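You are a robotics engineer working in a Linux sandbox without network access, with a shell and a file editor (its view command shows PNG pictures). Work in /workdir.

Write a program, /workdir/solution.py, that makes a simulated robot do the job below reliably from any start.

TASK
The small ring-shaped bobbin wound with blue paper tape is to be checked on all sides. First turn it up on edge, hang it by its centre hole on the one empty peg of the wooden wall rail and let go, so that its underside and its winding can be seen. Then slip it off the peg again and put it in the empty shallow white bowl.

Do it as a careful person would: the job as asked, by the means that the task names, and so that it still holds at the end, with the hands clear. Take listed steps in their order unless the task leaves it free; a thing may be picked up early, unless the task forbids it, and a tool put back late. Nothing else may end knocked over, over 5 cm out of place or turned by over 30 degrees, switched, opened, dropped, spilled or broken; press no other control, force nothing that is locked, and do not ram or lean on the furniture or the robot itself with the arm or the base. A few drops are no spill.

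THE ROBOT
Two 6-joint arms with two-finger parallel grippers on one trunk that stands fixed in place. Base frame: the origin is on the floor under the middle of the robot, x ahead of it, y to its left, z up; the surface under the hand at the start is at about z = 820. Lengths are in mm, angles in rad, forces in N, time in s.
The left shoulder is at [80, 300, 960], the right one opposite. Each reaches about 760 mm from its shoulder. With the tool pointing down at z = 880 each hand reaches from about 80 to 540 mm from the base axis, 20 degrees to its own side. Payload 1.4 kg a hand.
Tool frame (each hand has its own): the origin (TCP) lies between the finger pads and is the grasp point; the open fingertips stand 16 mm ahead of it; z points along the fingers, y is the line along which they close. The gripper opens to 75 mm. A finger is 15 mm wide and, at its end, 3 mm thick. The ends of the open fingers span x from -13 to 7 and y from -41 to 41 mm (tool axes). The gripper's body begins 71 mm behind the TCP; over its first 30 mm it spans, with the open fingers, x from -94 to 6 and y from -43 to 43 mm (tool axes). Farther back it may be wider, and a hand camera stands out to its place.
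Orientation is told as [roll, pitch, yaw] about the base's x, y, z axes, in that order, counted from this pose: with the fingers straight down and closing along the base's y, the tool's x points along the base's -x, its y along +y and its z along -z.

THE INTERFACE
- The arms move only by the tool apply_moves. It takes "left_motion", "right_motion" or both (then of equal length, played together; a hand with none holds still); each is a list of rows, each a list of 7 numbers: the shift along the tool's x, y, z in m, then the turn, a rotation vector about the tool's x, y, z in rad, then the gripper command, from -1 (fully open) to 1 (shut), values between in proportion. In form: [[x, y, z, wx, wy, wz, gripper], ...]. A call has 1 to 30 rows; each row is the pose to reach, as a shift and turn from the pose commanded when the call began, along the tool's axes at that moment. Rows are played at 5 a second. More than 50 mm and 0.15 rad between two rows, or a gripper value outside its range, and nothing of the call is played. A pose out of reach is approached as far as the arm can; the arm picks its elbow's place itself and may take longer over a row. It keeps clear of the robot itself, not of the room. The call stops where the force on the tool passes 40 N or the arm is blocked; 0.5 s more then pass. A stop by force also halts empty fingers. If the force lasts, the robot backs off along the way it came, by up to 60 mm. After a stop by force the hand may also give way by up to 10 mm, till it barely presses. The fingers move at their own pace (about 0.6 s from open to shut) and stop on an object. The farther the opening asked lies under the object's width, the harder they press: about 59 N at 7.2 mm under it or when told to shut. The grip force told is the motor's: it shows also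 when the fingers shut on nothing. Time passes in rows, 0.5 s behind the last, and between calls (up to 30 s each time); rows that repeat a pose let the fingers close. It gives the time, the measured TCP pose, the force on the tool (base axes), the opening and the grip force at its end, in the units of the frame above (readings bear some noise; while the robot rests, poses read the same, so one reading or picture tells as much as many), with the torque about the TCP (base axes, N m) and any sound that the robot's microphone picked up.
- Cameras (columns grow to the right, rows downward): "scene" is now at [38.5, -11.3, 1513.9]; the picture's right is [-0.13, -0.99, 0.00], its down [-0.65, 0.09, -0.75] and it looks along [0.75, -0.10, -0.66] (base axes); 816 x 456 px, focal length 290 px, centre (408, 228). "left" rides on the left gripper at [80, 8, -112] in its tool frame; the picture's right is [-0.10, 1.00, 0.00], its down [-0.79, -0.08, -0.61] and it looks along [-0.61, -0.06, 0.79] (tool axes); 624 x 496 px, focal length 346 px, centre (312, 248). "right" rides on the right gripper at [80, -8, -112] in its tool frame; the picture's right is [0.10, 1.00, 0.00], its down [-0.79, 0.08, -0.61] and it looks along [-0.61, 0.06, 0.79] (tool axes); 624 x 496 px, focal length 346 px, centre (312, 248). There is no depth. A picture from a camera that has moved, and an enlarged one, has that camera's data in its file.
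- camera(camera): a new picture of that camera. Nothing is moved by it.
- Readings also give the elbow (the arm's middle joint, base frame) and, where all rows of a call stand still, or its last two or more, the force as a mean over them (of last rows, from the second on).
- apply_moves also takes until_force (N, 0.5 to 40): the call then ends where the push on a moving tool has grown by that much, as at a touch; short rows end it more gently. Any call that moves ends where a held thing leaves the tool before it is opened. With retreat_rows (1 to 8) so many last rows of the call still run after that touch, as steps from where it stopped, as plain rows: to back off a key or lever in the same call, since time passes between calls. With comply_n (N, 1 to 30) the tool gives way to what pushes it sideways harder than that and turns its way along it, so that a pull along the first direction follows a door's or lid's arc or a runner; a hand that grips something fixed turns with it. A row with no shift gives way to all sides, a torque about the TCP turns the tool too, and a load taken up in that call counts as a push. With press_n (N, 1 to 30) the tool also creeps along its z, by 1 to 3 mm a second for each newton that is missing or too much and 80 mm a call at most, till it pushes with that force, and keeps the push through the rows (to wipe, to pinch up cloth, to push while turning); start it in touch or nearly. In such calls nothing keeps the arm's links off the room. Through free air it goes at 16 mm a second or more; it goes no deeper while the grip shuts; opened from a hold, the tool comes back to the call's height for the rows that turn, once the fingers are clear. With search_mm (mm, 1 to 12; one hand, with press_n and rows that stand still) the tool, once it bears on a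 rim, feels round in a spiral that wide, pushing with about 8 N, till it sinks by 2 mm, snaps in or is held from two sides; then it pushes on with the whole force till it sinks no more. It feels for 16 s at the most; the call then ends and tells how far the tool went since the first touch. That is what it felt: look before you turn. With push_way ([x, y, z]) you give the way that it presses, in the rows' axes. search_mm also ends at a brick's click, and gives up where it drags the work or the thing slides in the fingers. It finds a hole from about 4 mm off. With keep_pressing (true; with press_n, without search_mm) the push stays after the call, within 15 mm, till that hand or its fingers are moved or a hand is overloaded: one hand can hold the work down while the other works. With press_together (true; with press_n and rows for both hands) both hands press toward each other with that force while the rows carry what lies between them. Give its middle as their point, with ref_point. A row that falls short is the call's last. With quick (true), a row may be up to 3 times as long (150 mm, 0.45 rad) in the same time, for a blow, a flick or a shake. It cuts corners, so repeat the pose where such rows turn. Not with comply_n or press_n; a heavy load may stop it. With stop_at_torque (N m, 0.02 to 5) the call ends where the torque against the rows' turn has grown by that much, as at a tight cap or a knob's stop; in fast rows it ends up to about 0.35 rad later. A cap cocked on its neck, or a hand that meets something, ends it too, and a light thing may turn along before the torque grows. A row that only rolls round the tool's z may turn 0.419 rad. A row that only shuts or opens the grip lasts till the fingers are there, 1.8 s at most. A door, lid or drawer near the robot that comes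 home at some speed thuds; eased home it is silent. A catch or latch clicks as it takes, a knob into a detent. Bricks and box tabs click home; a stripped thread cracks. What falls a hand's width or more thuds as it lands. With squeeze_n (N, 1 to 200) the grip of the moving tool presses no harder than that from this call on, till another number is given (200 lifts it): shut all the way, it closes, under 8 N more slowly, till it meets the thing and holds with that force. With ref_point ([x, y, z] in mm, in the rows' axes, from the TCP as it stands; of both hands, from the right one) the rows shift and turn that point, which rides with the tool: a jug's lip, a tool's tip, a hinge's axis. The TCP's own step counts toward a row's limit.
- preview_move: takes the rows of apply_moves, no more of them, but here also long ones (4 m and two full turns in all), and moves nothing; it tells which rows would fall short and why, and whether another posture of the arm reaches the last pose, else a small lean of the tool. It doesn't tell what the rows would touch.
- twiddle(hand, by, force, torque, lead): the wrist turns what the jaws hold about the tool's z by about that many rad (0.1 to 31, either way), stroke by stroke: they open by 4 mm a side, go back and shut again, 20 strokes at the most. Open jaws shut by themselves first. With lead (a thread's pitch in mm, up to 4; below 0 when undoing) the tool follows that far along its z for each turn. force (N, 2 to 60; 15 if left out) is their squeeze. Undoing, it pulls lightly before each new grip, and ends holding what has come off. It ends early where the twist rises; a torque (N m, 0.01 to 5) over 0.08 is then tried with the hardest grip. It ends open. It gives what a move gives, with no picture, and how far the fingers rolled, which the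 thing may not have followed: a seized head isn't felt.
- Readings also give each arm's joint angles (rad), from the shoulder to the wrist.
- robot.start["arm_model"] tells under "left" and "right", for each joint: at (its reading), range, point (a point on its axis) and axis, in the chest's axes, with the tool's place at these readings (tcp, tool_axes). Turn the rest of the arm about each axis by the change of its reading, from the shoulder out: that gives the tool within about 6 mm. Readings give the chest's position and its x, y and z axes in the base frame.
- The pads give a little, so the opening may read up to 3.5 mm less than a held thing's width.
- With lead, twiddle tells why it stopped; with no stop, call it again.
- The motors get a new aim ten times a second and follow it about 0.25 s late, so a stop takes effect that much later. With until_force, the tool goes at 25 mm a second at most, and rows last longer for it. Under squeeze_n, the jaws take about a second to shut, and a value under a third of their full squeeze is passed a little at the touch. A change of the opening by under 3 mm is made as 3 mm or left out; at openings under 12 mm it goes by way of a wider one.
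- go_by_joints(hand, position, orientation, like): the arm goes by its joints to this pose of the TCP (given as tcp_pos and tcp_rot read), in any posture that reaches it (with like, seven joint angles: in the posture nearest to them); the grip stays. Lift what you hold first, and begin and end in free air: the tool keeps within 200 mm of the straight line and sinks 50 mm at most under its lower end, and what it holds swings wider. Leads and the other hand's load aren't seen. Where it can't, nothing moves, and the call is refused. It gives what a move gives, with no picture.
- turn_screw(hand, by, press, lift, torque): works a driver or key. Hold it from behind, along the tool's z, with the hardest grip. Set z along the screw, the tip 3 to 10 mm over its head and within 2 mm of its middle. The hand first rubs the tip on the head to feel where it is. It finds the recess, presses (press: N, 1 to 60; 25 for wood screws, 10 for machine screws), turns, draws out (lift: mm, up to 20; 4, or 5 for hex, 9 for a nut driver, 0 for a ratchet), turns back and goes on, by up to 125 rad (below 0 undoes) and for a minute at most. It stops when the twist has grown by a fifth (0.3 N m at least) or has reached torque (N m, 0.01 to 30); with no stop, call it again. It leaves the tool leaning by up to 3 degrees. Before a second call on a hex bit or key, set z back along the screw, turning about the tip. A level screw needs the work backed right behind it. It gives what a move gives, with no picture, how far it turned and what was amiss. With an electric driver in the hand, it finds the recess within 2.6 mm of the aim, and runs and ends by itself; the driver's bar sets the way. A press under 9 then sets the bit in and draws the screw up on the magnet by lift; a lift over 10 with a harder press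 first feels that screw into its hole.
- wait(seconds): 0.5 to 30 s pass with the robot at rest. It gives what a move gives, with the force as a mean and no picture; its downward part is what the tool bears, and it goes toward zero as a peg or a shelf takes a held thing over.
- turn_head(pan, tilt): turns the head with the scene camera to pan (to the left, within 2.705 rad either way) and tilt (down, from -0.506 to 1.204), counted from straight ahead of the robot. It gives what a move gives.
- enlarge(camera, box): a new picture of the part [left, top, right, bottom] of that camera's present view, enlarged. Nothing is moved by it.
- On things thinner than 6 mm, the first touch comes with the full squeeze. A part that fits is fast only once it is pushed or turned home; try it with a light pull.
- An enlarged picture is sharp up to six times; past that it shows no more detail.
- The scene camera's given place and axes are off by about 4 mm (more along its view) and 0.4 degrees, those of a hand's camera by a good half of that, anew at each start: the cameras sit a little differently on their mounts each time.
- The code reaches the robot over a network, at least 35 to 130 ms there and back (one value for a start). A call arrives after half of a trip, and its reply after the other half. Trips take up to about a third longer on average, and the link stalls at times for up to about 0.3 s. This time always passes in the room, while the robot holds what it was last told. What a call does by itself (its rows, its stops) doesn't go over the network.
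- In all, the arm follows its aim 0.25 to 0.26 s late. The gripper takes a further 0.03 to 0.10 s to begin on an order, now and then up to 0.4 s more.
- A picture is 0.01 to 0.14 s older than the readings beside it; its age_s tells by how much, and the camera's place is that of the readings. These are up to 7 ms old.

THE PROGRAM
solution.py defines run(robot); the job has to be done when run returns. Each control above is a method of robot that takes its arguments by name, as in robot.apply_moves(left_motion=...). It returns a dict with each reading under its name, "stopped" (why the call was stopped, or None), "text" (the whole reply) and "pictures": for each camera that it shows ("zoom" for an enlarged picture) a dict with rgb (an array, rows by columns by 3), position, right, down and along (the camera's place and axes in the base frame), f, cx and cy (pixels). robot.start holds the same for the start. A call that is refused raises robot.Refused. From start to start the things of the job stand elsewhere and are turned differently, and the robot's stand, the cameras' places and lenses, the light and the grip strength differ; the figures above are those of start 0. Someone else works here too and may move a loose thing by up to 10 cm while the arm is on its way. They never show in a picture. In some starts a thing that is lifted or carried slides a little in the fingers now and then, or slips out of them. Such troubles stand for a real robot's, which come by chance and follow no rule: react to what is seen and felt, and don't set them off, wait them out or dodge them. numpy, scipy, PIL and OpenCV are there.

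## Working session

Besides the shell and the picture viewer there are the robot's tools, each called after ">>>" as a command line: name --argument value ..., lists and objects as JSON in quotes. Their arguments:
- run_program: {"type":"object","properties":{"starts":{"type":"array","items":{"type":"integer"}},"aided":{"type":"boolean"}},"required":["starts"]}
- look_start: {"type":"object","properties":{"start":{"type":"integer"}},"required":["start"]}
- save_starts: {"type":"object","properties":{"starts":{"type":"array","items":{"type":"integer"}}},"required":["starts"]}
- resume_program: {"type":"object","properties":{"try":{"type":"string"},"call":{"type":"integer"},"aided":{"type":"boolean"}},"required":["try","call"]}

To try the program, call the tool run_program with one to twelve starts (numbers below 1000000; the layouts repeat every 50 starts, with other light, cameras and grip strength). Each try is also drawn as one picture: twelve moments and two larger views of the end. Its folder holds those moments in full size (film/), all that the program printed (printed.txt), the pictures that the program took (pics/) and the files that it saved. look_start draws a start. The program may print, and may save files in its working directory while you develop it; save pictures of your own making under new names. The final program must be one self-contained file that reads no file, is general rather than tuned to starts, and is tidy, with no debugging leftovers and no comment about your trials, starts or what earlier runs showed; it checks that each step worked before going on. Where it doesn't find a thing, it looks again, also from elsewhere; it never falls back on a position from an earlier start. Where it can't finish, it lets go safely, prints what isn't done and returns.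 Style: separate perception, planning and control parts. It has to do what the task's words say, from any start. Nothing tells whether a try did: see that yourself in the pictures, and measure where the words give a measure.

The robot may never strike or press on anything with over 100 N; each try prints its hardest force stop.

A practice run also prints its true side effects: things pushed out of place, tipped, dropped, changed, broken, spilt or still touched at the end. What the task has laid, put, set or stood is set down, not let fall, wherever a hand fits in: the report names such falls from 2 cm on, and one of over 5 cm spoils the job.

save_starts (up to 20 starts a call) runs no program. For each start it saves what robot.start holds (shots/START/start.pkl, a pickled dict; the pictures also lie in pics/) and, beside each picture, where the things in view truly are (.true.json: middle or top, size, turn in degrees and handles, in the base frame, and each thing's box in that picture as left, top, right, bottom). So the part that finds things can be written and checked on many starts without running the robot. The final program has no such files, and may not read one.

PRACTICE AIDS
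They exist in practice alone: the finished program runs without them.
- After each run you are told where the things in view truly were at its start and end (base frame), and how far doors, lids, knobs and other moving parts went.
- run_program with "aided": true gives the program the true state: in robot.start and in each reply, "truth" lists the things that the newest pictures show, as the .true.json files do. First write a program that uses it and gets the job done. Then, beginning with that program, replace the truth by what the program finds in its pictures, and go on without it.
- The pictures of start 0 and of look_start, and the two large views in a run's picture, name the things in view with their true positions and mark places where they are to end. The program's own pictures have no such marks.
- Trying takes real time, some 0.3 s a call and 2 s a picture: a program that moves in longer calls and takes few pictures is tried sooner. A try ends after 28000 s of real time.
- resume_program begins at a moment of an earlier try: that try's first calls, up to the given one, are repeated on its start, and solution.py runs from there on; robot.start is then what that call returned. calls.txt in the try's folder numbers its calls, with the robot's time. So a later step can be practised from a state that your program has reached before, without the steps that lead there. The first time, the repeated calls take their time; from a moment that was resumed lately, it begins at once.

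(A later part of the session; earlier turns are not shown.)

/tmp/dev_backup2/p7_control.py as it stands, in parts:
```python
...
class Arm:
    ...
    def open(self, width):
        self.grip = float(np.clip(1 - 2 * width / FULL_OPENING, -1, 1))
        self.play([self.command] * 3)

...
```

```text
truly, at the end (base frame, mm): paper tape roll middle [530.0, -46.0, 834.0], turned 1.0 degrees; fourth tape peg top [800.0, 345.0, 1119.0], turned -90.0 degrees; bead dish top [531.0, -47.0, 827.0], turned -4.0 degrees; stirring stick middle [556.0, -245.0, 821.0], turned -6.0 degrees; cotton rag middle [543.0, -427.0, 821.0], its own corners [[436.0, -330.0, 821.0], [444.0, -528.0, 821.0], [643.0, -520.0, 821.0], [635.0, -323.0, 821.0]], 100% lying open; paint cup middle [576.0, -170.0, 851.0], turned -90.0 degrees; yellow card leaf middle [415.0, 353.0, 764.0], turned to 158.0 degrees (shut 180.0, open 0.0); folded card middle [415.0, 350.0, 750.0], turned -95.0 degrees; green card leaf middle [410.0, 478.0, 764.0], turned to 158.0 degrees (shut 180.0, open 0.0); top right craft chest drawer middle [542.0, -359.0, 661.0], slid to 0.0 (shut 0.0, open 343.0); card tag middle [260.0, 350.0, 750.0], turned -81.0 degrees; folded card middle [410.0, 475.0, 750.0], turned -87.0 degrees; bead dish middle [531.0, -47.0, 842.0], turned -4.0 degrees; card tag middle [270.0, 435.0, 750.0], turned -94.0 degrees; water jug middle [723.0, -289.0, 883.0], turned 70.0 degrees; card tag middle [265.0, 515.0, 750.0], turned -84.0 degrees
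truly, parts that move: yellow card leaf turns from 180 (shut) to 0 (open) degrees: 158 at the start, 158 to 158 on the way, 158 at the end; green card leaf turns from 180 (shut) to 0 (open) degrees: 158 at the start, 158 to 158 on the way, 158 at the end; top right craft chest drawer slides from 0 (shut) to 343 (open) mm: 0 at the start, 0 to 0 on the way, 0 at the end; seal embosser ram slides from 0 (shut) to 6 (open) mm: 0 at the start, 0 to 0 on the way, 0 at the end; top left craft chest drawer slides from 0 (shut) to 343 (open) mm: 0 at the start, 0 to 0 on the way, 0 at the end; seal embosser lever turns from 0 (shut) to 24 (open) degrees: -0 at the start, -0 to -0 on the way, -0 at the end; corner rounder lever turns from 0 (shut) to 24 (open) degrees: -0 at the start, -0 to -0 on the way, -0 at the end
Done: the bobbin has hung on the peg and now lies in the bowl.

start 1657: the program ran to its end; ended at 105 s after 69 calls; force stops 0; side effects: none; picture: runs/022_start1657/film.png
truly, at the start (base frame, mm): paper tape roll middle [437.0, 105.0, 827.0], turned -77.0 degrees; fourth tape peg top [700.0, 295.0, 1119.0], turned -90.0 degrees; bead dish top [429.0, -53.0, 827.0], turned -150.0 degrees; stirring stick middle [351.0, -295.0, 821.0], turned -6.0 degrees; paint cup middle [371.0, -220.0, 851.0], turned -90.0 degrees; yellow card leaf middle [315.0, 303.0, 764.0], turned to 158.0 degrees (shut 180.0, open 0.0); folded card middle [315.0, 300.0, 750.0], turned -95.0 degrees; cotton rag middle [443.0, -477.0, 821.0], its own corners [[336.0, -380.0, 821.0], [344.0, -578.0, 821.0], [543.0, -570.0, 821.0], [535.0, -373.0, 821.0]], 100% lying open; green card leaf middle [310.0, 428.0, 764.0], turned to 158.0 degrees (shut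 180.0, open 0.0); folded card middle [310.0, 425.0, 750.0], turned -87.0 degrees; water jug middle [623.0, -339.0, 883.0], turned 70.0 degrees; seal embosser ram middle [596.0, 275.0, 771.0], slid to 0.0 (shut 0.0, open 6.0); top right craft chest drawer middle [442.0, -409.0, 661.0], slid to 0.0 (shut 0.0, open 343.0); seal embosser lever middle [641.0, 273.0, 819.0], turned to -0.0 degrees (shut 0.0, open 24.0); bead dish middle [429.0, -53.0, 842.0], turned -150.0 degrees; seal embosser middle [615.0, 274.0, 776.0], turned -93.0 degrees
truly, at the end (base frame, mm): paper tape roll middle [427.0, -52.0, 834.0], turned -82.0 degrees; fourth tape peg top [700.0, 295.0, 1119.0], turned -90.0 degrees; bead dish top [429.0, -53.0, 827.0], turned -150.0 degrees; stirring stick middle [351.0, -295.0, 821.0], turned -6.0 degrees; paint cup middle [371.0, -220.0, 851.0], turned -90.0 degrees; cotton rag middle [443.0, -477.0, 821.0], its own corners [[336.0, -380.0, 821.0], [344.0, -578.0, 821.0], [543.0, -570.0, 821.0], [535.0, -373.0, 821.0]], 100% lying open; water jug middle [623.0, -339.0, 883.0], turned 70.0 degrees; yellow card leaf middle [315.0, 303.0, 764.0], turned to 158.0 degrees (shut 180.0, open 0.0); folded card middle [315.0, 300.0, 750.0], turned -95.0 degrees; top right craft chest drawer middle [442.0, -409.0, 661.0], slid to 0.0 (shut 0.0, open 343.0); bead dish middle [429.0, -53.0, 842.0], turned -150.0 degrees; green card leaf middle [310.0, 428.0, 764.0], turned to 158.0 degrees (shut 180.0, open 0.0); folded card middle [310.0, 425.0, 750.0], turned -87.0 degrees; glue bottle middle [650.0, -180.0, 894.0], turned -82.0 degrees; lid middle [650.0, -180.0, 963.0], turned -82.0 degrees; seal embosser lever middle [641.0, 273.0, 819.0], turned to -0.0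 degrees (shut 0.0, open 24.0)
truly, parts that move: yellow card leaf turns from 180 (shut) to 0 (open) degrees: 158 at the start, 158 to 158 on the way, 158 at the end; green card leaf turns from 180 (shut) to 0 (open) degrees: 158 at the start, 158 to 158 on the way, 158 at the end; seal embosser ram slides from 0 (shut) to 6 (open) mm: 0 at the start, 0 to 0 on the way, 0 at the end; top right craft chest drawer slides from 0 (shut) to 343 (open) mm: 0 at the start, 0 to 0 on the way, 0 at the end; seal embosser lever turns from 0 (shut) to 24 (open) degrees: -0 at the start, -0 to -0 on the way, -0 at the end; top left craft chest drawer slides from 0 (shut) to 343 (open) mm: 0 at the start, 0 to 0 on the way, 0 at the end; corner rounder lever turns from 0 (shut) to 24 (open) degrees: -0 at the start, -0 to -0 on the way, -0 at the end
Done: the bobbin has hung on the peg and now lies in the bowl.

start 1726: the program ran to its end; ended at 118 s after 75 calls; force stops 0; side effects: none; picture: runs/022_start1726/film.png
truly, at the start (base frame, mm): paper tape roll middle [507.0, 164.0, 827.0], turned 63.0 degrees; fourth tape peg top [750.0, 345.0, 1119.0], turned -90.0 degrees; bead dish top [414.0, 37.0, 827.0], turned -1.0 degrees; stirring stick middle [460.0, -225.0, 821.0], turned -6.0 degrees; yellow card leaf middle [365.0, 353.0, 764.0], turned to 158.0 degrees (shut 180.0, open 0.0); folded card middle [365.0, 350.0, 750.0], turned -95.0 degrees; cotton rag middle [493.0, -427.0, 821.0], its own corners [[386.0, -330.0, 821.0], [394.0, -528.0, 821.0], [593.0, -520.0, 821.0], [585.0, -323.0, 821.0]], 100% lying open; paint cup middle [480.0, -150.0, 851.0], turned -90.0 degrees; green card leaf middle [360.0, 478.0, 764.0], turned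 to 158.0 degrees (shut 180.0, open 0.0); folded card middle [360.0, 475.0, 750.0], turned -87.0 degrees; card tag middle [210.0, 350.0, 750.0], turned -81.0 degrees; top right craft chest drawer middle [492.0, -359.0, 661.0], slid to 0.0 (shut 0.0, open 343.0); card tag middle [220.0, 435.0, 750.0], turned -94.0 degrees; bead dish middle [414.0, 37.0, 842.0], turned -1.0 degrees; seal embosser ram middle [646.0, 325.0, 771.0], slid to 0.0 (shut 0.0, open 6.0); water jug middle [673.0, -289.0, 883.0], turned 70.0 degrees
truly, at the end (base frame, mm): paper tape roll middle [412.0, 39.0, 834.0], turned 49.0 degrees; fourth tape peg top [750.0, 345.0, 1119.0], turned -90.0 degrees; bead dish top [414.0, 37.0, 827.0], turned -1.0 degrees; stirring stick middle [460.0, -225.0, 821.0], turned -6.0 degrees; cotton rag middle [493.0, -427.0, 821.0], its own corners [[386.0, -330.0, 821.0], [394.0, -528.0, 821.0], [593.0, -520.0, 821.0], [585.0, -323.0, 821.0]], 100% lying open; paint cup middle [480.0, -150.0, 851.0], turned -90.0 degrees; yellow card leaf middle [365.0, 353.0, 764.0], turned to 158.0 degrees (shut 180.0, open 0.0); folded card middle [365.0, 350.0, 750.0], turned -95.0 degrees; top right craft chest drawer middle [492.0, -359.0, 661.0], slid to 0.0 (shut 0.0, open 343.0); green card leaf middle [360.0, 478.0, 764.0], turned to 158.0 degrees (shut 180.0, open 0.0); folded card middle [360.0, 475.0, 750.0], turned -87.0 degrees; water jug middle [673.0, -289.0, 883.0], turned 70.0 degrees; card tag middle [210.0, 350.0, 750.0], turned -81.0 degrees; card tag middle [220.0, 435.0, 750.0], turned -94.0 degrees; bead dish middle [414.0, 37.0, 842.0], turned -1.0 degrees; seal embosser lever middle [691.0, 323.0, 819.0], turned to -0.0 degrees (shut 0.0, open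 24.0)
truly, parts that move: yellow card leaf turns from 180 (shut) to 0 (open) degrees: 158 at the start, 158 to 158 on the way, 158 at the end; green card leaf turns from 180 (shut) to 0 (open) degrees: 158 at the start, 158 to 158 on the way, 158 at the end; top right craft chest drawer slides from 0 (shut) to 343 (open) mm: 0 at the start, 0 to 0 on the way, 0 at the end; seal embosser ram slides from 0 (shut) to 6 (open) mm: 0 at the start, 0 to 0 on the way, 0 at the end; seal embosser lever turns from 0 (shut) to 24 (open) degrees: -0 at the start, -0 to -0 on the way, -0 at the end; top left craft chest drawer slides from 0 (shut) to 343 (open) mm: 0 at the start, 0 to 0 on the way, 0 at the end; corner rounder lever turns from 0 (shut) to 24 (open) degrees: -0 at the start, -0 to -0 on the way, -0 at the end
Done: the bobbin has hung on the peg and now lies in the bowl.
```

View /workdir/runs/022_start1192/film.png

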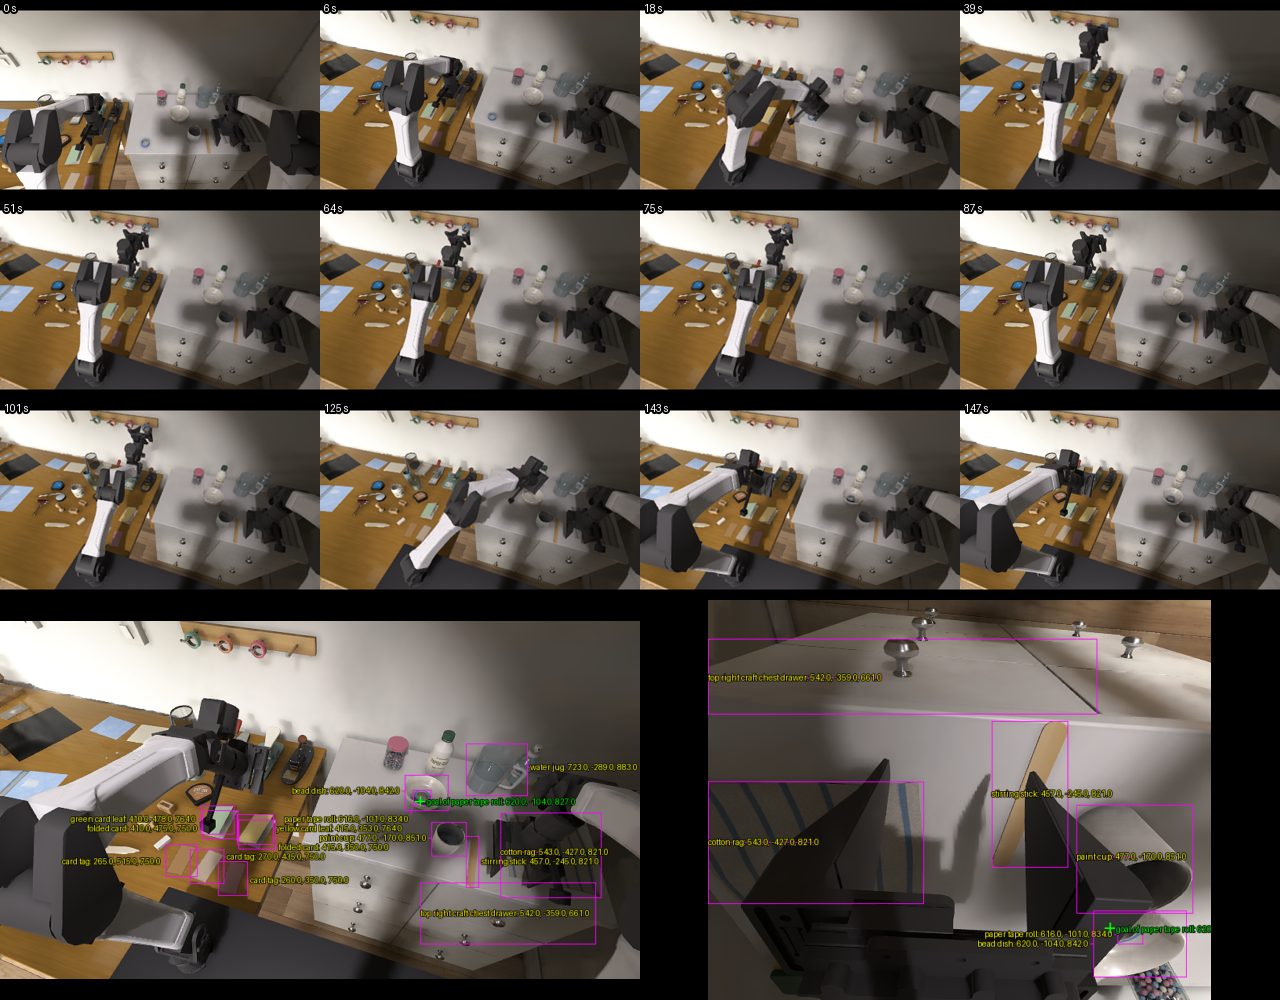

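```bash
cd /workdir/runs/022_start1192; ls; cat printed.txt; cut -c1-220 calls.txt | tail -50; ls pics | head -100 | tr '\n' ' '
```

```text
calls.txt
film
film.png
pics
printed.txt
solution.py
Setback: the arm did not get to its place.
Done: the bobbin has hung on the peg and now lies in the bowl.
47 69.2 s apply_moves
48 69.3 s camera
49 73.0 s apply_moves
50 74.1 s apply_moves
51 75.3 s apply_moves
52 76.5 s apply_moves
53 78.4 s apply_moves
54 80.4 s apply_moves
55 84.0 s wait
56 84.0 s camera
57 86.9 s turn_head
58 86.9 s camera
59 87.2 s enlarge
60 91.5 s apply_moves
61 92.7 s apply_moves
62 93.8 s apply_moves
63 93.9 s camera
64 96.3 s apply_moves
65 97.5 s apply_moves
66 97.5 s camera
67 101.0 s apply_moves
68 102.2 s apply_moves
69 102.2 s camera
70 106.6 s apply_moves
71 108.0 s apply_moves
72 109.1 s apply_moves
73 109.2 s camera
74 112.5 s apply_moves
75 113.7 s apply_moves
76 113.7 s camera
77 117.4 s apply_moves
78 117.4 s camera
79 124.5 s apply_moves
80 125.7 s apply_moves
81 125.7 s camera
82 129.5 s apply_moves
83 130.7 s apply_moves
84 130.7 s camera
85 133.7 s apply_moves
86 133.8 s camera
87 135.1 s apply_moves
88 136.7 s apply_moves
89 138.1 s apply_moves
90 143.4 s apply_moves
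91 144.5 s turn_head
92 144.6 s camera
93 144.9 s enlarge
94 146.4 s turn_head
95 146.5 s camera
96 146.6 s enlarge
000_left.json 000_left.png 000_right.json 000_right.png 000_scene.json 000_scene.png 002_scene.json 002_scene.png 003_zoom.json 003_zoom.png 005_scene.json 005_scene.png 006_zoom.json 006_zoom.png 008_scene.json 008_scene.png 009_zoom.json 009_zoom.png 014_left.json 014_left.png 016_left.json 016_left.png 018_left.json 018_left.png 021_left.json 021_left.png 025_left.json 025_left.png 029_left.json 029_left.png 031_left.json 031_left.png 034_left.json 034_left.png 036_left.json 036_left.png 039_left.json 039_left.png 045_left.json 045_left.png 048_scene.json 048_scene.png 049_zoom.json 049_zoom.png 053_left.json 053_left.png 058_left.json 058_left.png 068_left.json 068_left.png 071_scene.json 071_scene.png 072_zoom.json 072_zoom.png 077_left.json 077_left.png 080_left.json 080_left.png 084_left.json 084_left.png 089_left.json 089_left.png 093_left.json 093_left.png 095_left.json 095_left.png 099_left.json 099_left.png 102_left.json 102_left.png 105_left.json 105_left.png 112_scene.json 112_scene.png 113_zoom.json 113_zoom.png 115_scene.json 115_scene.png 116_zoom.json 116_zoom.png 
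```

```bash
cd /workdir; sed -n 800,1435p solution.py
```

```text
        self.bowl = self.arm.straighten(fit.pose, turn_between(fit.pose.R[:, 2], Z))


# ======================================================================================
# Planning
# ======================================================================================

GRASP_OPENING = 64.0
BOWL_OPENING = 54.0
LYING_OVERLAP = 14.5           # how far the fingertips reach down a lying bobbin's winding
HANGING_OVERLAP = 17.0         # on the peg nothing is behind it, so they reach past it
LEAST_OVERLAP = 8.0            # a hold that has slid to less is taken anew
PAD_MIDDLE = np.array([-2.0, 0.0, 9.5])
EASY_PITCH = 22 * DEG          # the wedge-shaped fingers stand upright at this pitch
STEEPEST_PITCH = 49 * DEG      # beyond it the hand camera comes near the top
CAMERA_GAP = 8.0               # the least room under the hand camera
SPARES = (18, 12, 6)           # how much of the arm's span is left unused, if it can be
JOINT_MARGIN = 0.09


class Kinematics:
    """The left arm's joints, from the model that the robot tells."""

    def __init__(self, start):
        model = start["arm_model"]["left"]
        chest_axes = np.array(start["chest axes"], float).T
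        chest = Pose(np.array(start["chest position"], float), chest_axes)
        self.real = np.linalg.norm(model["axis"], axis=1) > 0.5
        self.home = np.array(model["at"])[self.real]
        self.limits = np.array(model["range"])[self.real].T
        self.points = chest.apply(np.array(model["point"])[self.real])
        self.axes = unit(np.array(model["axis"])[self.real] @ chest.R.T)
        tool_axes = turn(turn_vector(np.array(model["tool_axes"]).T))
        self.tool = chest @ Pose(np.array(model["tcp"], float), tool_axes)
        self.span = np.linalg.norm(np.diff(self.points[1:4], axis=0), axis=1).sum()

    def forward(self, joints):
        """The tool's pose, and a point on and the direction of each joint's axis."""
        link, points, axes = Pose(np.zeros(3), np.eye(3)), [], []
        for point, axis, angle in zip(self.points, self.axes, joints - self.home):
            points.append(link.apply(point))
            axes.append(link.R @ axis)
            link = link.turned(turn(angle * axes[-1]), points[-1])
        return link @ self.tool, np.array(points), np.array(axes)

    def solve(self, pose, joints):
        """The joint angles, from these on, that come nearest to a pose."""
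        for _ in range(40):
            tool, points, axes = self.forward(joints)
            error = np.r_[pose.p - tool.p, 250 * turn_vector(pose.R @ tool.R.T)]
            if np.linalg.norm(error) < 0.05:
                break
            jacobian = np.c_[np.cross(axes, tool.p - points), 250 * axes].T
            change = np.linalg.solve(jacobian.T @ jacobian + 100 * np.eye(6), jacobian.T @ error)
            change *= min(1.0, 0.4 / max(np.abs(change).max(), 1e-9))
            joints = np.clip(joints + change, *self.limits)
        return joints

    def reaches(self, pose, spare):
        """Whether the arm gets to a pose, off its joints' ends and with so much span to spare."""
        joints = self.solve(pose, self.home)
        tool, points, _ = self.forward(joints)
        distance, angle = tool.gap(pose)
        stretch = np.linalg.norm(points[3] - points[1])
        return (distance < 1 and angle < 0.01 and stretch < self.span - spare
                and np.abs(joints - self.limits).min() > JOINT_MARGIN)

    def bearing(self, place):
        """The direction in which a place lies from the shoulder."""
        return np.arctan2(*(place - self.points[0])[1::-1])


def attitude(yaw, pitch):
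    """Tool axes with the fingers closing level, pitched forward from straight down."""
    return turn(yaw * Z) @ turn(-pitch * Y) @ TOOL_DOWN


def pitch_of(axes):
    """The pitch of tool axes whose fingers close level."""
    return np.arctan2(-axes[2, 0], -axes[2, 2])


def pinch(bobbin, axes, depth):
    """The tool pose, with these axes, that holds the bobbin's winding with this overlap."""
    held = Pose(PAD_MIDDLE, axes.T @ bobbin.R)
    held = held.shifted((overlap(held) - depth) * turn(slant_of(held) * Y) @ Z)
    return carrying(held, bobbin.p, axes)


def carrying(held, place, axes):
    """The tool pose, with these axes, that brings the held bobbin's middle to a place."""
    return Pose(place - axes @ held.p, axes)


def finger_backs(opening):
    """Points on the outside of the fingers, in the tool's frame."""
    tip = np.array([[6, 3, 16], [0, 3, 16], [-6, 3, 16]])
    base = np.array([[7, 25, -56], [-35, 25, -56], [-80, 15, -56]])
    finger = np.linspace(tip, base, 37).reshape(-1, 3)
    return np.vstack([finger_points(finger, side, opening) for side in (-1, 1)])


def over_bowl(held, bowl, height, axes):
    """The tool pose with the held bobbin over the bowl's middle, and it or a fingertip at a height
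    over the rim, or as near to that as keeps the fingers off the rim and the camera off the top."""
    tool = carrying(held, np.zeros(3), axes)
    lowest = tool.apply(np.vstack([bobbin_solid(held), FINGER_EDGE]))[:, 2].min()
    fingers = tool.apply(finger_backs(BOWL_OPENING))
    outside = np.linalg.norm(fingers[:, :2], axis=1) > BOWL_RADIUS - BOWL_CHAMFER
    camera = tool.apply(CAMERA_CORNERS)[:, 2].min()
    rise = max(height - lowest, -fingers[outside, 2].min(), CAMERA_GAP - BOWL_HEIGHT - camera)
    return tool.shifted(bowl.p + rise * Z)


def bowl_clearance(tool, bowl):
    """How far the open gripper stays from the bowl's wall."""
    points = tool.apply(np.vstack([finger_backs(GRASP_OPENING), CAMERA_CORNERS])) - bowl.p
    radius = BOWL_RADIUS + 0.4 * np.minimum(points[:, 2], 0)
    return np.min(np.maximum(np.abs(np.linalg.norm(points[:, :2], axis=1) - radius), points[:, 2]))


def plan_pick(arm, bobbin, bowl):
    """The tool pose for taking the lying bobbin: in reach, clear of the bowl, and easy."""
    bearing, normal = arm.kinematics.bearing(bobbin.p), bobbin.R[:, 2]
    options = []
    for swing in np.arange(-60, 61, 10) * DEG:
        for pitch in np.arange(1 * DEG, STEEPEST_PITCH, 3 * DEG):
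            axes = attitude(bearing + swing, pitch)
            askew = axes[:, 1] @ normal
            axes = turn_between(axes[:, 1], unit(axes[:, 1] - askew * normal)) @ axes
            grasp = pinch(bobbin, axes, LYING_OVERLAP)
            slant = slant_of(grasp.inverse() @ bobbin)
            cost = (0.3 * abs(swing) + abs(pitch - EASY_PITCH) + abs(slant - EASY_PITCH)
                    + 4 * abs(askew) + 0.08 * max(0.0, 14 - bowl_clearance(grasp, bowl)))
            if abs(slant) < 55 * DEG:
                options.append((cost, grasp))
    options.sort(key=lambda option: option[0])
    for spare in SPARES:
        for _, grasp in options:
            if arm.reaches(grasp, spare) and arm.reaches(grasp.shifted(30 * Z), spare):
                return grasp
    raise Setback("the bobbin lies out of reach")


def nearest_attitude(arm, yaw, wish, low, high, places, beyond=0.0):
    """The tool axes, with the pitch nearest to the wish, that the arm has at all of the places.

    Only where nothing else will do is the highest pitch passed, by at most so much beyond."""
    pitches = sorted(np.r_[np.clip(wish, low, high), np.arange(low, high, 2 * DEG)],
                     key=lambda pitch: abs(pitch - wish))
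    last_resorts = product(SPARES[-1:], np.arange(high, high + beyond, DEG))
    for spare, pitch in chain(product(SPARES, pitches), last_resorts):
        if all(arm.reaches(Pose(place, attitude(yaw, pitch)), spare) for place in places):
            return attitude(yaw, pitch)
    raise Setback("the place is out of reach")


def plan_at_peg(arm, peg, slant, places):
    """Tool axes for these places in the peg's frame, with the bobbin as upright as reach allows."""
    yaw = np.arctan2(peg.R[1, 0], peg.R[0, 0])
    return nearest_attitude(arm, yaw, np.pi / 2 + slant, 60 * DEG, 125 * DEG, peg.apply(places))


def plan_at_bowl(arm, bowl, slant):
    """Tool axes for working in the bowl, with the bobbin as level as reach allows."""
    yaw = arm.kinematics.bearing(bowl.p)
    places = upright(bowl.p, yaw).apply([[-5, 0, -20], [-8, 0, 25]])
    return nearest_attitude(arm, yaw, slant, 5 * DEG, STEEPEST_PITCH, places, beyond=14 * DEG)


def plan_hover(arm, pose):
    """This pose or, if it is out of easy reach, the nearest one that is drawn in or leans out."""
    bearing = arm.kinematics.bearing(pose.p)
    outward = np.array([np.cos(bearing), np.sin(bearing), 0.0])
    drawn_in = [pose.shifted(-back * outward) for back in np.arange(0, 200, 8)]
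    leaning = [pose.turned(turn(lean * np.cross(outward, Z)), pose.p)
               for lean in np.arange(5, 45, 5) * DEG]
    for option in drawn_in + leaning:
        if arm.reaches(option, SPARES[0]):
            return option
    raise Setback("there is no way to get over the place")


def plan_survey(arm, rail):
    """Tool poses at several distances from the wall, with the hand camera looking at the top."""
    for gap in (420, 320, 220):
        place = np.array([rail.p[0] - gap, arm.kinematics.points[0][1] - 200, TOP_HEIGHT + 140])
        yield Pose(place, nearest_attitude(arm, 0.0, 10 * DEG, 10 * DEG, 60 * DEG, [place]))


# ======================================================================================
# Control
# ======================================================================================

TRAVEL_STEP = 20.0             # mm a row, on average
FINE_STEP = 6.0
SQUEEZE = 30.0                 # N
JOINT_LAG = np.array([3.6, 12.4, 8.6, 7.0, 3.8, 3.8]) * 1e-3   # what friction holds a joint back by


class Arm:
    """The left arm with its gripper and hand camera.

    Poses given to and told by it have the orientation that the hand truly has, as far as the hand
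    camera has shown: skew turns the tool's read axes into the true ones.
    """

    def __init__(self, robot):
        self.robot = robot
        self.kinematics = Kinematics(robot.start)
        self.reply = robot.start
        self.skew = np.eye(3)
        self.command = self.reading
        self.grip = -1.0
        self.sag = np.zeros(6)     # what each joint lags by besides, whichever way it turns
        self.calibrated = False
        self.mount = self.reading.inverse() @ View(robot.start["pictures"]["left"]).camera

    @property
    def reading(self):
        axes = Rotation.from_euler("xyz", self.reply["left_tcp_rot"]).as_matrix() @ TOOL_DOWN
        return Pose(np.array(self.reply["left_tcp_pos"], float), axes)

    @property
    def pose(self):
        return Pose(self.reading.p, self.reading.R @ self.skew)

    @property
    def camera(self):
        return self.pose @ self.mount

    @property
    def opening(self):
        return float(self.reply["left_grip_width"])

    @property
    def gripping(self):
        """Whether the shut fingers stand about as far apart as the bobbin is wide."""
        return self.grip > 0.9 and 2 * HOLE_RADIUS < self.opening < 2 * BOBBIN_RADIUS + 4

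    def as_read(self, pose):
        return Pose(pose.p, pose.R @ self.skew.T)

    def reaches(self, pose, spare):
        return self.kinematics.reaches(self.as_read(pose), spare)

    def joints(self, pose):
        present = np.array(self.reply["left_joint angles"])[self.kinematics.real]
        return self.kinematics.solve(pose, present)

    def look(self):
        """A hand camera view, and the mask of the gripper in it."""
        view = View(self.robot.camera(camera="left")["pictures"]["left"])
        view.camera = self.camera
        return view, hand_mask(view, self.pose, self.opening)

    def calibrate(self):
        """Correct the camera's place on the gripper by where it shows the fingertips."""
        if self.calibrated:
            return
        view, _ = self.look()
        belief = Belief(self.pose, 2.5, 0.002)
        fit = search(view, fingers_shape(self.opening), belief, slack=2, finalists=2)
        if fit.support > 0.6:
            self.mount, self.calibrated = fit.pose.inverse() @ view.camera, True

    def straighten(self, seen, rotation):
        """Take up a turn that puts the hand camera's world right, and apply it to a seen pose."""
        self.skew = self.reading.R.T @ rotation @ self.pose.R
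        return seen.turned(rotation, self.reading.p)

    def play(self, commands, **options):
        """Command these poses, a row each."""
        for first in range(0, len(commands), 30):
            part = commands[first:first + 30]
            steps = [self.command.inverse() @ command for command in part]
            rows = [[*map(float, step.p / 1000), *map(float, turn_vector(step.R)), self.grip]
                    for step in steps]
            self.reply = self.robot.apply_moves(left_motion=rows, **options)
            self.command = part[-1]
            if self.reply["stopped"]:
                self.command = self.reading
                self.sag = np.zeros(6)
                raise Setback(f"the move was stopped: {self.reply['stopped']}")

    def glide(self, target, step):
        """Go straight to a pose. Each joint is commanded ahead by its friction's lag."""
        start, target = self.reading, self.as_read(target)
        distance, angle = start.gap(target)
        count = int(max(2, np.ceil(distance / step), np.ceil(angle / 0.06)))
        joints = turning_point = self.joints(start)
        lead = self.joints(self.command) - joints
        heading = np.zeros(len(joints))
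        commands = [self.command]
        for share in np.arange(1, count + 1) / count:
            eased = share ** 2 * (3 - 2 * share)
            joints = self.kinematics.solve(start.towards(target, eased), joints)
            ahead = joints - turning_point
            heading = np.where(np.abs(ahead) > 0.002, np.sign(ahead), heading)
            turning_point = np.where(heading * ahead > 0, joints, turning_point)
            lead = np.where(heading, self.sag + heading * JOINT_LAG, lead)
            command, last = self.kinematics.forward(joints + lead)[0], commands[-1]
            parts = int(np.ceil(max(np.divide(last.gap(command), (45.0, 0.14)).max(), 1e-6)))
            commands += [last.towards(command, part / parts) for part in range(1, parts + 1)]
        self.play(commands[1:] + commands[-1:])
        surprise = self.joints(self.command) - self.joints(self.reading) - lead
        self.sag = np.clip(self.sag + 0.4 * np.abs(heading) * surprise, -0.015, 0.015)

    def move(self, target, step=TRAVEL_STEP, within=None):
        """Go to a pose, and with within (mm) make up for what the arm falls short."""
        self.glide(target, step)
        for _ in range(2 if within else 0):
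            if self.pose.gap(target)[0] <= within:
                break
            self.glide(target, FINE_STEP)
        if self.pose.gap(target)[0] > (8 if within else 25):
            raise Setback("the arm did not get to its place")

    def open(self, width):
        self.grip = float(np.clip(1 - 2 * width / FULL_OPENING, -1, 1))
        self.play([self.command] * 3)

    def shut(self):
        self.grip = 1.0
        self.play([self.command] * 6, squeeze_n=SQUEEZE)

    def rest(self, seconds):
        self.reply = self.robot.wait(seconds=seconds)


class Head:
    """The scene camera."""

    def __init__(self, robot):
        self.robot = robot
        self.view = None

    def look(self, pan, tilt):
        self.robot.turn_head(pan=pan, tilt=tilt)
        self.view = View(self.robot.camera(camera="scene")["pictures"]["scene"])
        return self.view

    def sweep(self, tilt):
        """Views ahead and then to either side."""
        for pan, nod in ((0.3, 0.0), (0.8, 0.0), (-0.4, 0.0), (0.3, 0.3), (0.3, -0.3)):
            yield self.look(pan, tilt + nod)

    def close_up(self, place, radius):
        """An enlarged view of the room within a radius of a place."""
        view = self.view
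        distance = view.camera.inverse().apply(place)[2]
        share = np.clip(view.f * radius / max(distance, 1.0) / view.size[0], 1 / 12, 1 / 2)
        half = share * view.size
        middle = np.clip(view.project(place), half, view.size - half)
        box = [int(round(edge)) for edge in np.r_[middle - half, middle + half]]
        return View(self.robot.enlarge(camera="scene", box=box)["pictures"]["zoom"])


# ======================================================================================
# The job
# ======================================================================================

MOST_STEPS = 40
MOST_SETBACKS = 8
CRUISE_HEIGHT = TOP_HEIGHT + 120
# Places in the peg's frame: of the bobbin's middle on its way along the peg, and of the tool.
BEFORE_TIP = PEG_TIP + [-22, 0, -1]
OVER_BEND = PEG_BEND + [-2, 0, 4]
ALONG_PEG = np.array([BEFORE_TIP - 20 * X, [HANG_DEPTH - 8, 0, -HANG_DROP]])
STAND_OFFS = [PEG_TIP + [-65, aside, -35] for aside in (0, -25, 25)]


class Job:
    """The steps of the job, each checked by the cameras before the next begins."""

    def __init__(self, robot):
        self.arm = Arm(robot)
        self.eyes = Lookout(Head(robot), self.arm)
        self.stand_offs = cycle(STAND_OFFS)
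        self.taken_from = None     # the tool's pose when it last took the lying bobbin
        self.on_peg = False        # whether the peg may be through the bobbin
        self.has_hung = False
        self.was_set_down = False

    def advance(self):
        """Do the next step from the state that things are in, and tell whether the job is done."""
        if self.eyes.rail is None:
            self.eyes.find_rail()
        if self.arm.gripping and self.has_hung:
            self.put_in_bowl()
        elif self.arm.gripping:
            self.hang()
        elif self.on_peg:
            self.take_off(self.check_hanging())
        else:
            self.eyes.find_bowl()
            bobbin = self.eyes.find_bobbin(self.survey())
            if self.was_set_down and lies_in(bobbin, self.eyes.bowl):
                return True
            self.pick_up(bobbin)
        return False

    def survey(self):
        """Hand camera views from over the top, for a bobbin that is hidden from the head."""
        for pose in plan_survey(self.arm, self.eyes.rail):
            self.travel(pose)
            yield self.arm.look()[0]

    def pick_up(self, bobbin):
        """Take the bobbin from where it lies, and lift it."""
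        arm, eyes = self.arm, self.eyes
        sunk = lies_in(bobbin, eyes.bowl)
        rise = (45 if sunk else 30) * Z
        self.travel(plan_hover(arm, plan_pick(arm, bobbin, eyes.bowl).shifted(75 * Z)))
        arm.calibrate()
        arm.open(BOWL_OPENING if sunk else GRASP_OPENING)
        bobbin, axes = self.settle_over(eyes.see_lying(bobbin, 2.5), rise)
        for _ in range(3):
            arm.move(pinch(bobbin, axes, LYING_OVERLAP), FINE_STEP, within=1.5)
            if not sunk:           # the bowl's rim would hide it now
                bobbin = eyes.see_lying(bobbin)
            grasp = pinch(bobbin, axes, LYING_OVERLAP)
            if not 2 < grasp.gap(arm.pose)[0] < 10:
                break
        if level_distance(grasp.p, arm.pose.p) > 4 or abs(grasp.p[2] - arm.pose.p[2]) > 5:
            raise Setback("the bobbin is not between the fingers")
        self.taken_from = arm.pose
        self.take(bobbin)
        arm.move(arm.pose.shifted(rise), FINE_STEP)
        eyes.see_held()
        if overlap(eyes.held) < LEAST_OVERLAP:
            self.put_back()
            raise Setback("the bobbin slid in the fingers")

    def settle_over(self, bobbin, rise):
        """Bring the open fingers over the lying bobbin. Gives its pose and the tool's axes."""
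        arm, eyes = self.arm, self.eyes
        for _ in range(4):
            grasp = plan_pick(arm, bobbin, eyes.bowl)
            if level_distance(grasp.p, arm.pose.p) > 40:
                arm.move(plan_hover(arm, grasp.shifted(75 * Z)))
            arm.move(grasp.shifted(rise), within=3)
            arm.calibrate()
            bobbin = eyes.see_lying(bobbin)
            if level_distance(pinch(bobbin, grasp.R, LYING_OVERLAP).p, arm.pose.p) < 6:
                return bobbin, grasp.R
        raise Setback("the hand did not settle over the bobbin")

    def hang(self):
        """Turn the held bobbin up on edge, thread it on the peg and let go."""
        arm, eyes = self.arm, self.eyes
        self.face_peg(next(self.stand_offs))
        eyes.see_held_at_peg(3.0)
        axes = plan_at_peg(arm, eyes.peg, slant_of(eyes.held), ALONG_PEG)
        self.bring_to(BEFORE_TIP, axes, 4.0)
        self.on_peg = True
        self.bring_to(OVER_BEND, axes, 5.0)
        self.bring_to([HANG_DEPTH, 0, -1], axes, 6.0)
        self.bring_to([HANG_DEPTH, 0, 2 - HANG_DROP], axes, 6.0)
        self.leave_peg()

    def check_hanging(self):
        """Stand off from the peg, and see whether the bobbin hangs there by itself."""
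        for place in STAND_OFFS:
            self.face_peg(place)
            self.arm.rest(3.0)
            bobbin = self.eyes.see_hanging(2.0)
            if bobbin is not None:
                self.has_hung = True
                return bobbin
        self.on_peg = False
        raise Setback("the bobbin does not hang on the peg")

    def take_off(self, bobbin):
        """Take the hanging bobbin, with a hold that suits the bowl, and slip it off the peg."""
        arm, eyes = self.arm, self.eyes
        eyes.find_bowl()
        slant = pitch_of(plan_at_bowl(arm, eyes.bowl, EASY_PITCH))
        axes = plan_at_peg(arm, eyes.peg, slant, ALONG_PEG)
        bobbin = self.settle_before(bobbin, axes, 35, 4.0)
        bobbin = self.settle_before(bobbin, axes, 0, 2.5)
        self.take(bobbin)
        self.bring_to([eyes.held_at_peg[0], 0, 0], axes, 5.0)
        if overlap(eyes.held) < LEAST_OVERLAP:
            raise Setback("the bobbin slid in the fingers")
        self.bring_to(OVER_BEND, axes, 5.0)
        arm.move(carrying(eyes.held, eyes.peg.apply(BEFORE_TIP), axes), FINE_STEP)
        eyes.see_held()
        self.on_peg = False

    def settle_before(self, bobbin, axes, distance, tolerance):
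        """Bring the open fingers to a distance short of the hanging bobbin. Gives its pose."""
        short = self.eyes.peg.R @ [-distance, 0, 0]
        for _ in range(4):
            self.arm.move(pinch(bobbin, axes, HANGING_OVERLAP).shifted(short), FINE_STEP, within=2)
            bobbin = self.eyes.see_hanging()
            if bobbin is None:
                raise Setback("the hanging bobbin was lost from sight")
            target = pinch(bobbin, axes, HANGING_OVERLAP).shifted(short)
            if target.gap(self.arm.pose)[0] < tolerance:
                return bobbin
        raise Setback("the hand did not settle at the hanging bobbin")

    def put_in_bowl(self):
        """Set the held bobbin down on the bowl's floor and let go."""
        arm, eyes = self.arm, self.eyes
        axes = plan_at_bowl(arm, eyes.bowl, slant_of(eyes.held))
        self.travel(plan_hover(arm, over_bowl(eyes.held, eyes.bowl, 35.0, axes)))
        eyes.see_bowl(*eyes.see_held(), 2.5)
        axes = plan_at_bowl(arm, eyes.bowl, slant_of(eyes.held))
        self.lower_to(8.0, axes)
        self.lower_to(2.0 - BOWL_DEPTH, axes)
        arm.open(BOWL_OPENING)
        self.was_set_down = True
        self.stand_clear()

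    def lower_to(self, height, axes):
        """Move the held bobbin to a height over the middle of the bowl's rim, till it is there."""
        arm, eyes = self.arm, self.eyes
        for _ in range(3):
            arm.move(over_bowl(eyes.held, eyes.bowl, height, axes), FINE_STEP, within=2.5)
            eyes.see_bowl(*eyes.see_held(in_plain_view=height > 0))
            off = over_bowl(eyes.held, eyes.bowl, height, axes).gap(arm.pose)[0]
            if off < 4:
                break
        if off > 8:
            raise Setback("the bobbin did not get to its place at the bowl")

    def take(self, bobbin):
        """Shut the fingers on the bobbin between them."""
        self.eyes.held = self.arm.pose.inverse() @ bobbin
        self.was_set_down = False
        self.arm.shut()
        if not self.arm.gripping:
            raise Setback("the fingers did not shut on the bobbin")

    def put_back(self):
        """Set the held bobbin down where it was taken from."""
        arm, there = self.arm, self.taken_from
        self.travel(plan_hover(arm, there.shifted(30 * Z)))
        slid = max(0.0, LYING_OVERLAP - overlap(self.eyes.held))
        arm.move(there.shifted(slid * Z), FINE_STEP)
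        arm.open(BOWL_OPENING)

    def bring_to(self, place, axes, tolerance):
        """Move the held bobbin's middle to a place in the peg's frame, till it is seen there."""
        for _ in range(4):
            target = carrying(self.eyes.held, self.eyes.peg.apply(place), axes)
            self.arm.move(target, FINE_STEP, within=3)
            off = np.linalg.norm(self.eyes.see_held_at_peg() - place)
            if off < tolerance:
                return
            if off > 20:
                break
        raise Setback("the bobbin did not get to its place at the peg")

    def face_peg(self, place):
        """Go to a place in the peg's frame, with the hand camera looking at the peg."""
        peg = self.eyes.peg
        self.travel(Pose(peg.apply(place), plan_at_peg(self.arm, peg, 15 * DEG, [place])))

    def leave_peg(self):
        """Draw back along the peg. A held bobbin is let go first if the peg will carry it."""
        arm, peg = self.arm, self.eyes.peg
        place = self.eyes.held_at_peg
        if not arm.gripping or (place[0] > PEG_BEND[0] and np.hypot(*place[1:]) < HOLE_RADIUS):
            arm.open(GRASP_OPENING)
        if place[0] > BEFORE_TIP[0] + 5:
            arm.move(arm.pose.shifted(peg.R @ [BEFORE_TIP[0] - place[0], 0, 0]), 2 * FINE_STEP)
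        self.on_peg = not arm.gripping

    def travel(self, target):
        """Go to a pose in free air, high over the things on the furniture."""
        arm = self.arm
        if level_distance(target.p, arm.pose.p) > 60:
            if arm.pose.p[2] < TOP_HEIGHT + BOWL_HEIGHT:
                arm.move(arm.pose.shifted(40 * Z), 2 * FINE_STEP)
            for end in (arm.pose, target):
                if end.p[2] < CRUISE_HEIGHT - 10:
                    arm.move(plan_hover(arm, end.shifted((CRUISE_HEIGHT - end.p[2]) * Z)))
        arm.move(target)

    def stand_clear(self):
        """Take the hand up and ahead of its shoulder, out of the head camera's way."""
        shoulder = self.arm.kinematics.points[0]
        place = np.array([shoulder[0] + 340, shoulder[1] + 20, CRUISE_HEIGHT + 40])
        self.travel(Pose(place, attitude(0.0, 35 * DEG)))

    def recover(self):
        """After a setback, get the hand into free air and look anew for what it is to go to."""
        arm = self.arm
        if self.on_peg:
            self.leave_peg()
        elif arm.gripping:
            over_top = np.r_[self.taken_from.p[:2], CRUISE_HEIGHT]
            self.travel(plan_hover(arm, Pose(over_top, self.taken_from.R)))
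            if self.has_hung:
                self.eyes.find_bowl()
            else:
                self.eyes.find_rail()
        else:
            arm.open(BOWL_OPENING)
            self.stand_clear()

    def give_up(self):
        """Leave the bobbin where it is safe, and take the hand away."""
        if self.on_peg:
            self.leave_peg()
        if self.arm.gripping:
            self.put_back()
        self.stand_clear()


def run(robot):
    job = Job(robot)
    setbacks, upset = 0, False
    for _ in range(MOST_STEPS):
        try:
            if upset:
                job.recover()
            upset = False
            if job.advance():
                print("Done: the bobbin has hung on the peg and now lies in the bowl.")
                return
        except (Setback, robot.Refused) as trouble:
            print(f"Setback: {trouble}.")
            setbacks, upset = setbacks + 1, True
            if setbacks == MOST_SETBACKS:
                break
    try:
        job.give_up()
    except (Setback, robot.Refused) as trouble:
        print(f"Not done: the hand is not clear, as {trouble}.")
    if not job.has_hung:
        print("Not done: the bobbin has not hung on the peg.")
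    print("Not done: the bobbin was not seen to lie in the bowl.")
```

```bash
cd /workdir; cat dev/mont.py; cut -c1-100 runs/022_start1192/calls.txt | head -58 | tr '\n' ';'; echo; python3 - <<'E'
import glob, json, re, os
from PIL import Image, ImageDraw
tiles=[]
for d in sorted(glob.glob('runs/022_start*')):
    calls=[l.split() for l in open(d+'/calls.txt') if l.split() and l.split()[0].isdigit()]
    k=[i for i,c in enumerate(calls) if c[3]=='wait'][0]
    n=sum(1 for c in calls[:k+2] if c[3] in('camera','enlarge'))
    pics=sorted(p for p in glob.glob(d+'/pics/*.png') if not os.path.basename(p).startswith('000'))
    p=pics[n-1]; print(d,p)
    im=Image.open(p).convert('RGB').resize((468,372)); ImageDraw.Draw(im).text((5,5),d[-4:]+' '+os.path.basename(p),fill=(255,0,0)); tiles.append(im)
W=Image.new('RGB',(468*4,372*3))
for i,t in enumerate(tiles): W.paste(t,(468*(i%4),372*(i//4)))
W.save('view/hang022.png')
tiles=[]
for n in ['039_left','045_left','048_scene','049_zoom','053_left','058_left','068_left','077_left']:
    im=Image.open(f'runs/022_start1192/pics/{n}.png').convert('RGB').resize((468,372)); ImageDraw.Draw(im).text((5,5),n,fill=(255,0,0)); tiles.append(im)
W=Image.new('RGB',(468*4,372*2))
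for i,t in enumerate(tiles): W.paste(t,(468*(i%4),372*(i//4)))
W.save('view/s1192.png')
E
```

```text
import sys,cv2,numpy as np
def mont(files,out,cols=2,scale=1.0,labels=None):
    ims=[]
    for i,f in enumerate(files):
        im=cv2.imread(f) if isinstance(f,str) else f.copy()
        if scale!=1: im=cv2.resize(im,None,fx=scale,fy=scale,interpolation=cv2.INTER_AREA if scale<1 else cv2.INTER_CUBIC)
        lab=labels[i] if labels else (f[-32:] if isinstance(f,str) else str(i))
        cv2.putText(im,lab,(4,14),0,0.45,(0,255,255),1)
        ims.append(im)
    h=max(i.shape[0] for i in ims);w=max(i.shape[1] for i in ims)
    rows=(len(ims)+cols-1)//cols
    M=np.zeros((rows*h,cols*w,3),np.uint8)
    for k,im in enumerate(ims):
        r,c=divmod(k,cols);M[r*h:r*h+im.shape[0],c*w:c*w+im.shape[1]]=im
    cv2.imwrite(out,M)
if __name__=='__main__':
    mont(sys.argv[4:],sys.argv[1],int(sys.argv[2]),float(sys.argv[3]))
1 1.3 s turn_head;2 1.3 s camera;3 2.3 s enlarge;4 4.6 s turn_head;5 4.7 s camera;6 4.9 s enlarge;7 6.4 s turn_head;8 6.5 s camera;9 6.6 s enlarge;10 8.5 s apply_moves;11 11.6 s apply_moves;12 12.8 s apply_moves;13 12.8 s camera;14 14.5 s apply_moves;15 14.5 s camera;16 16.1 s apply_moves;17 16.2 s camera;18 18.4 s apply_moves;19 18.4 s camera;20 21.9 s apply_moves;21 23.7 s apply_moves;22 23.7 s camera;23 25.8 s apply_moves;24 31.8 s apply_moves;25 31.8 s camera;26 35.7 s apply_moves;27 35.8 s camera;28 39.3 s apply_moves;29 39.4 s camera;30 42.7 s apply_moves;31 42.8 s camera;32 45.7 s apply_moves;33 45.8 s camera;34 48.9 s apply_moves;35 50.7 s apply_moves;36 51.9 s apply_moves;37 55.4 s wait;38 55.5 s camera;39 58.2 s turn_head;40 58.3 s camera;41 58.6 s enlarge;42 63.0 s apply_moves;43 64.2 s apply_moves;44 64.2 s camera;45 66.9 s apply_moves;46 68.1 s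 apply_moves;47 69.2 s apply_moves;48 69.3 s camera;49 73.0 s apply_moves;50 74.1 s apply_moves;51 75.3 s apply_moves;52 76.5 s apply_moves;53 78.4 s apply_moves;54 80.4 s apply_moves;55 84.0 s wait;56 84.0 s camera;57 86.9 s turn_head;58 86.9 s camera;
runs/022_start1078 runs/022_start1078/pics/045_left.png
runs/022_start1192 runs/022_start1192/pics/045_left.png
runs/022_start1233 runs/022_start1233/pics/059_left.png
runs/022_start1280 runs/022_start1280/pics/052_left.png
runs/022_start1350 runs/022_start1350/pics/047_left.png
runs/022_start1413 runs/022_start1413/pics/046_left.png
runs/022_start1486 runs/022_start1486/pics/055_left.png
runs/022_start1540 runs/022_start1540/pics/051_left.png
runs/022_start1593 runs/022_start1593/pics/052_left.png
runs/022_start1621 runs/022_start1621/pics/049_left.png
runs/022_start1657 runs/022_start1657/pics/045_left.png
runs/022_start1726 runs/022_start1726/pics/049_left.png
```

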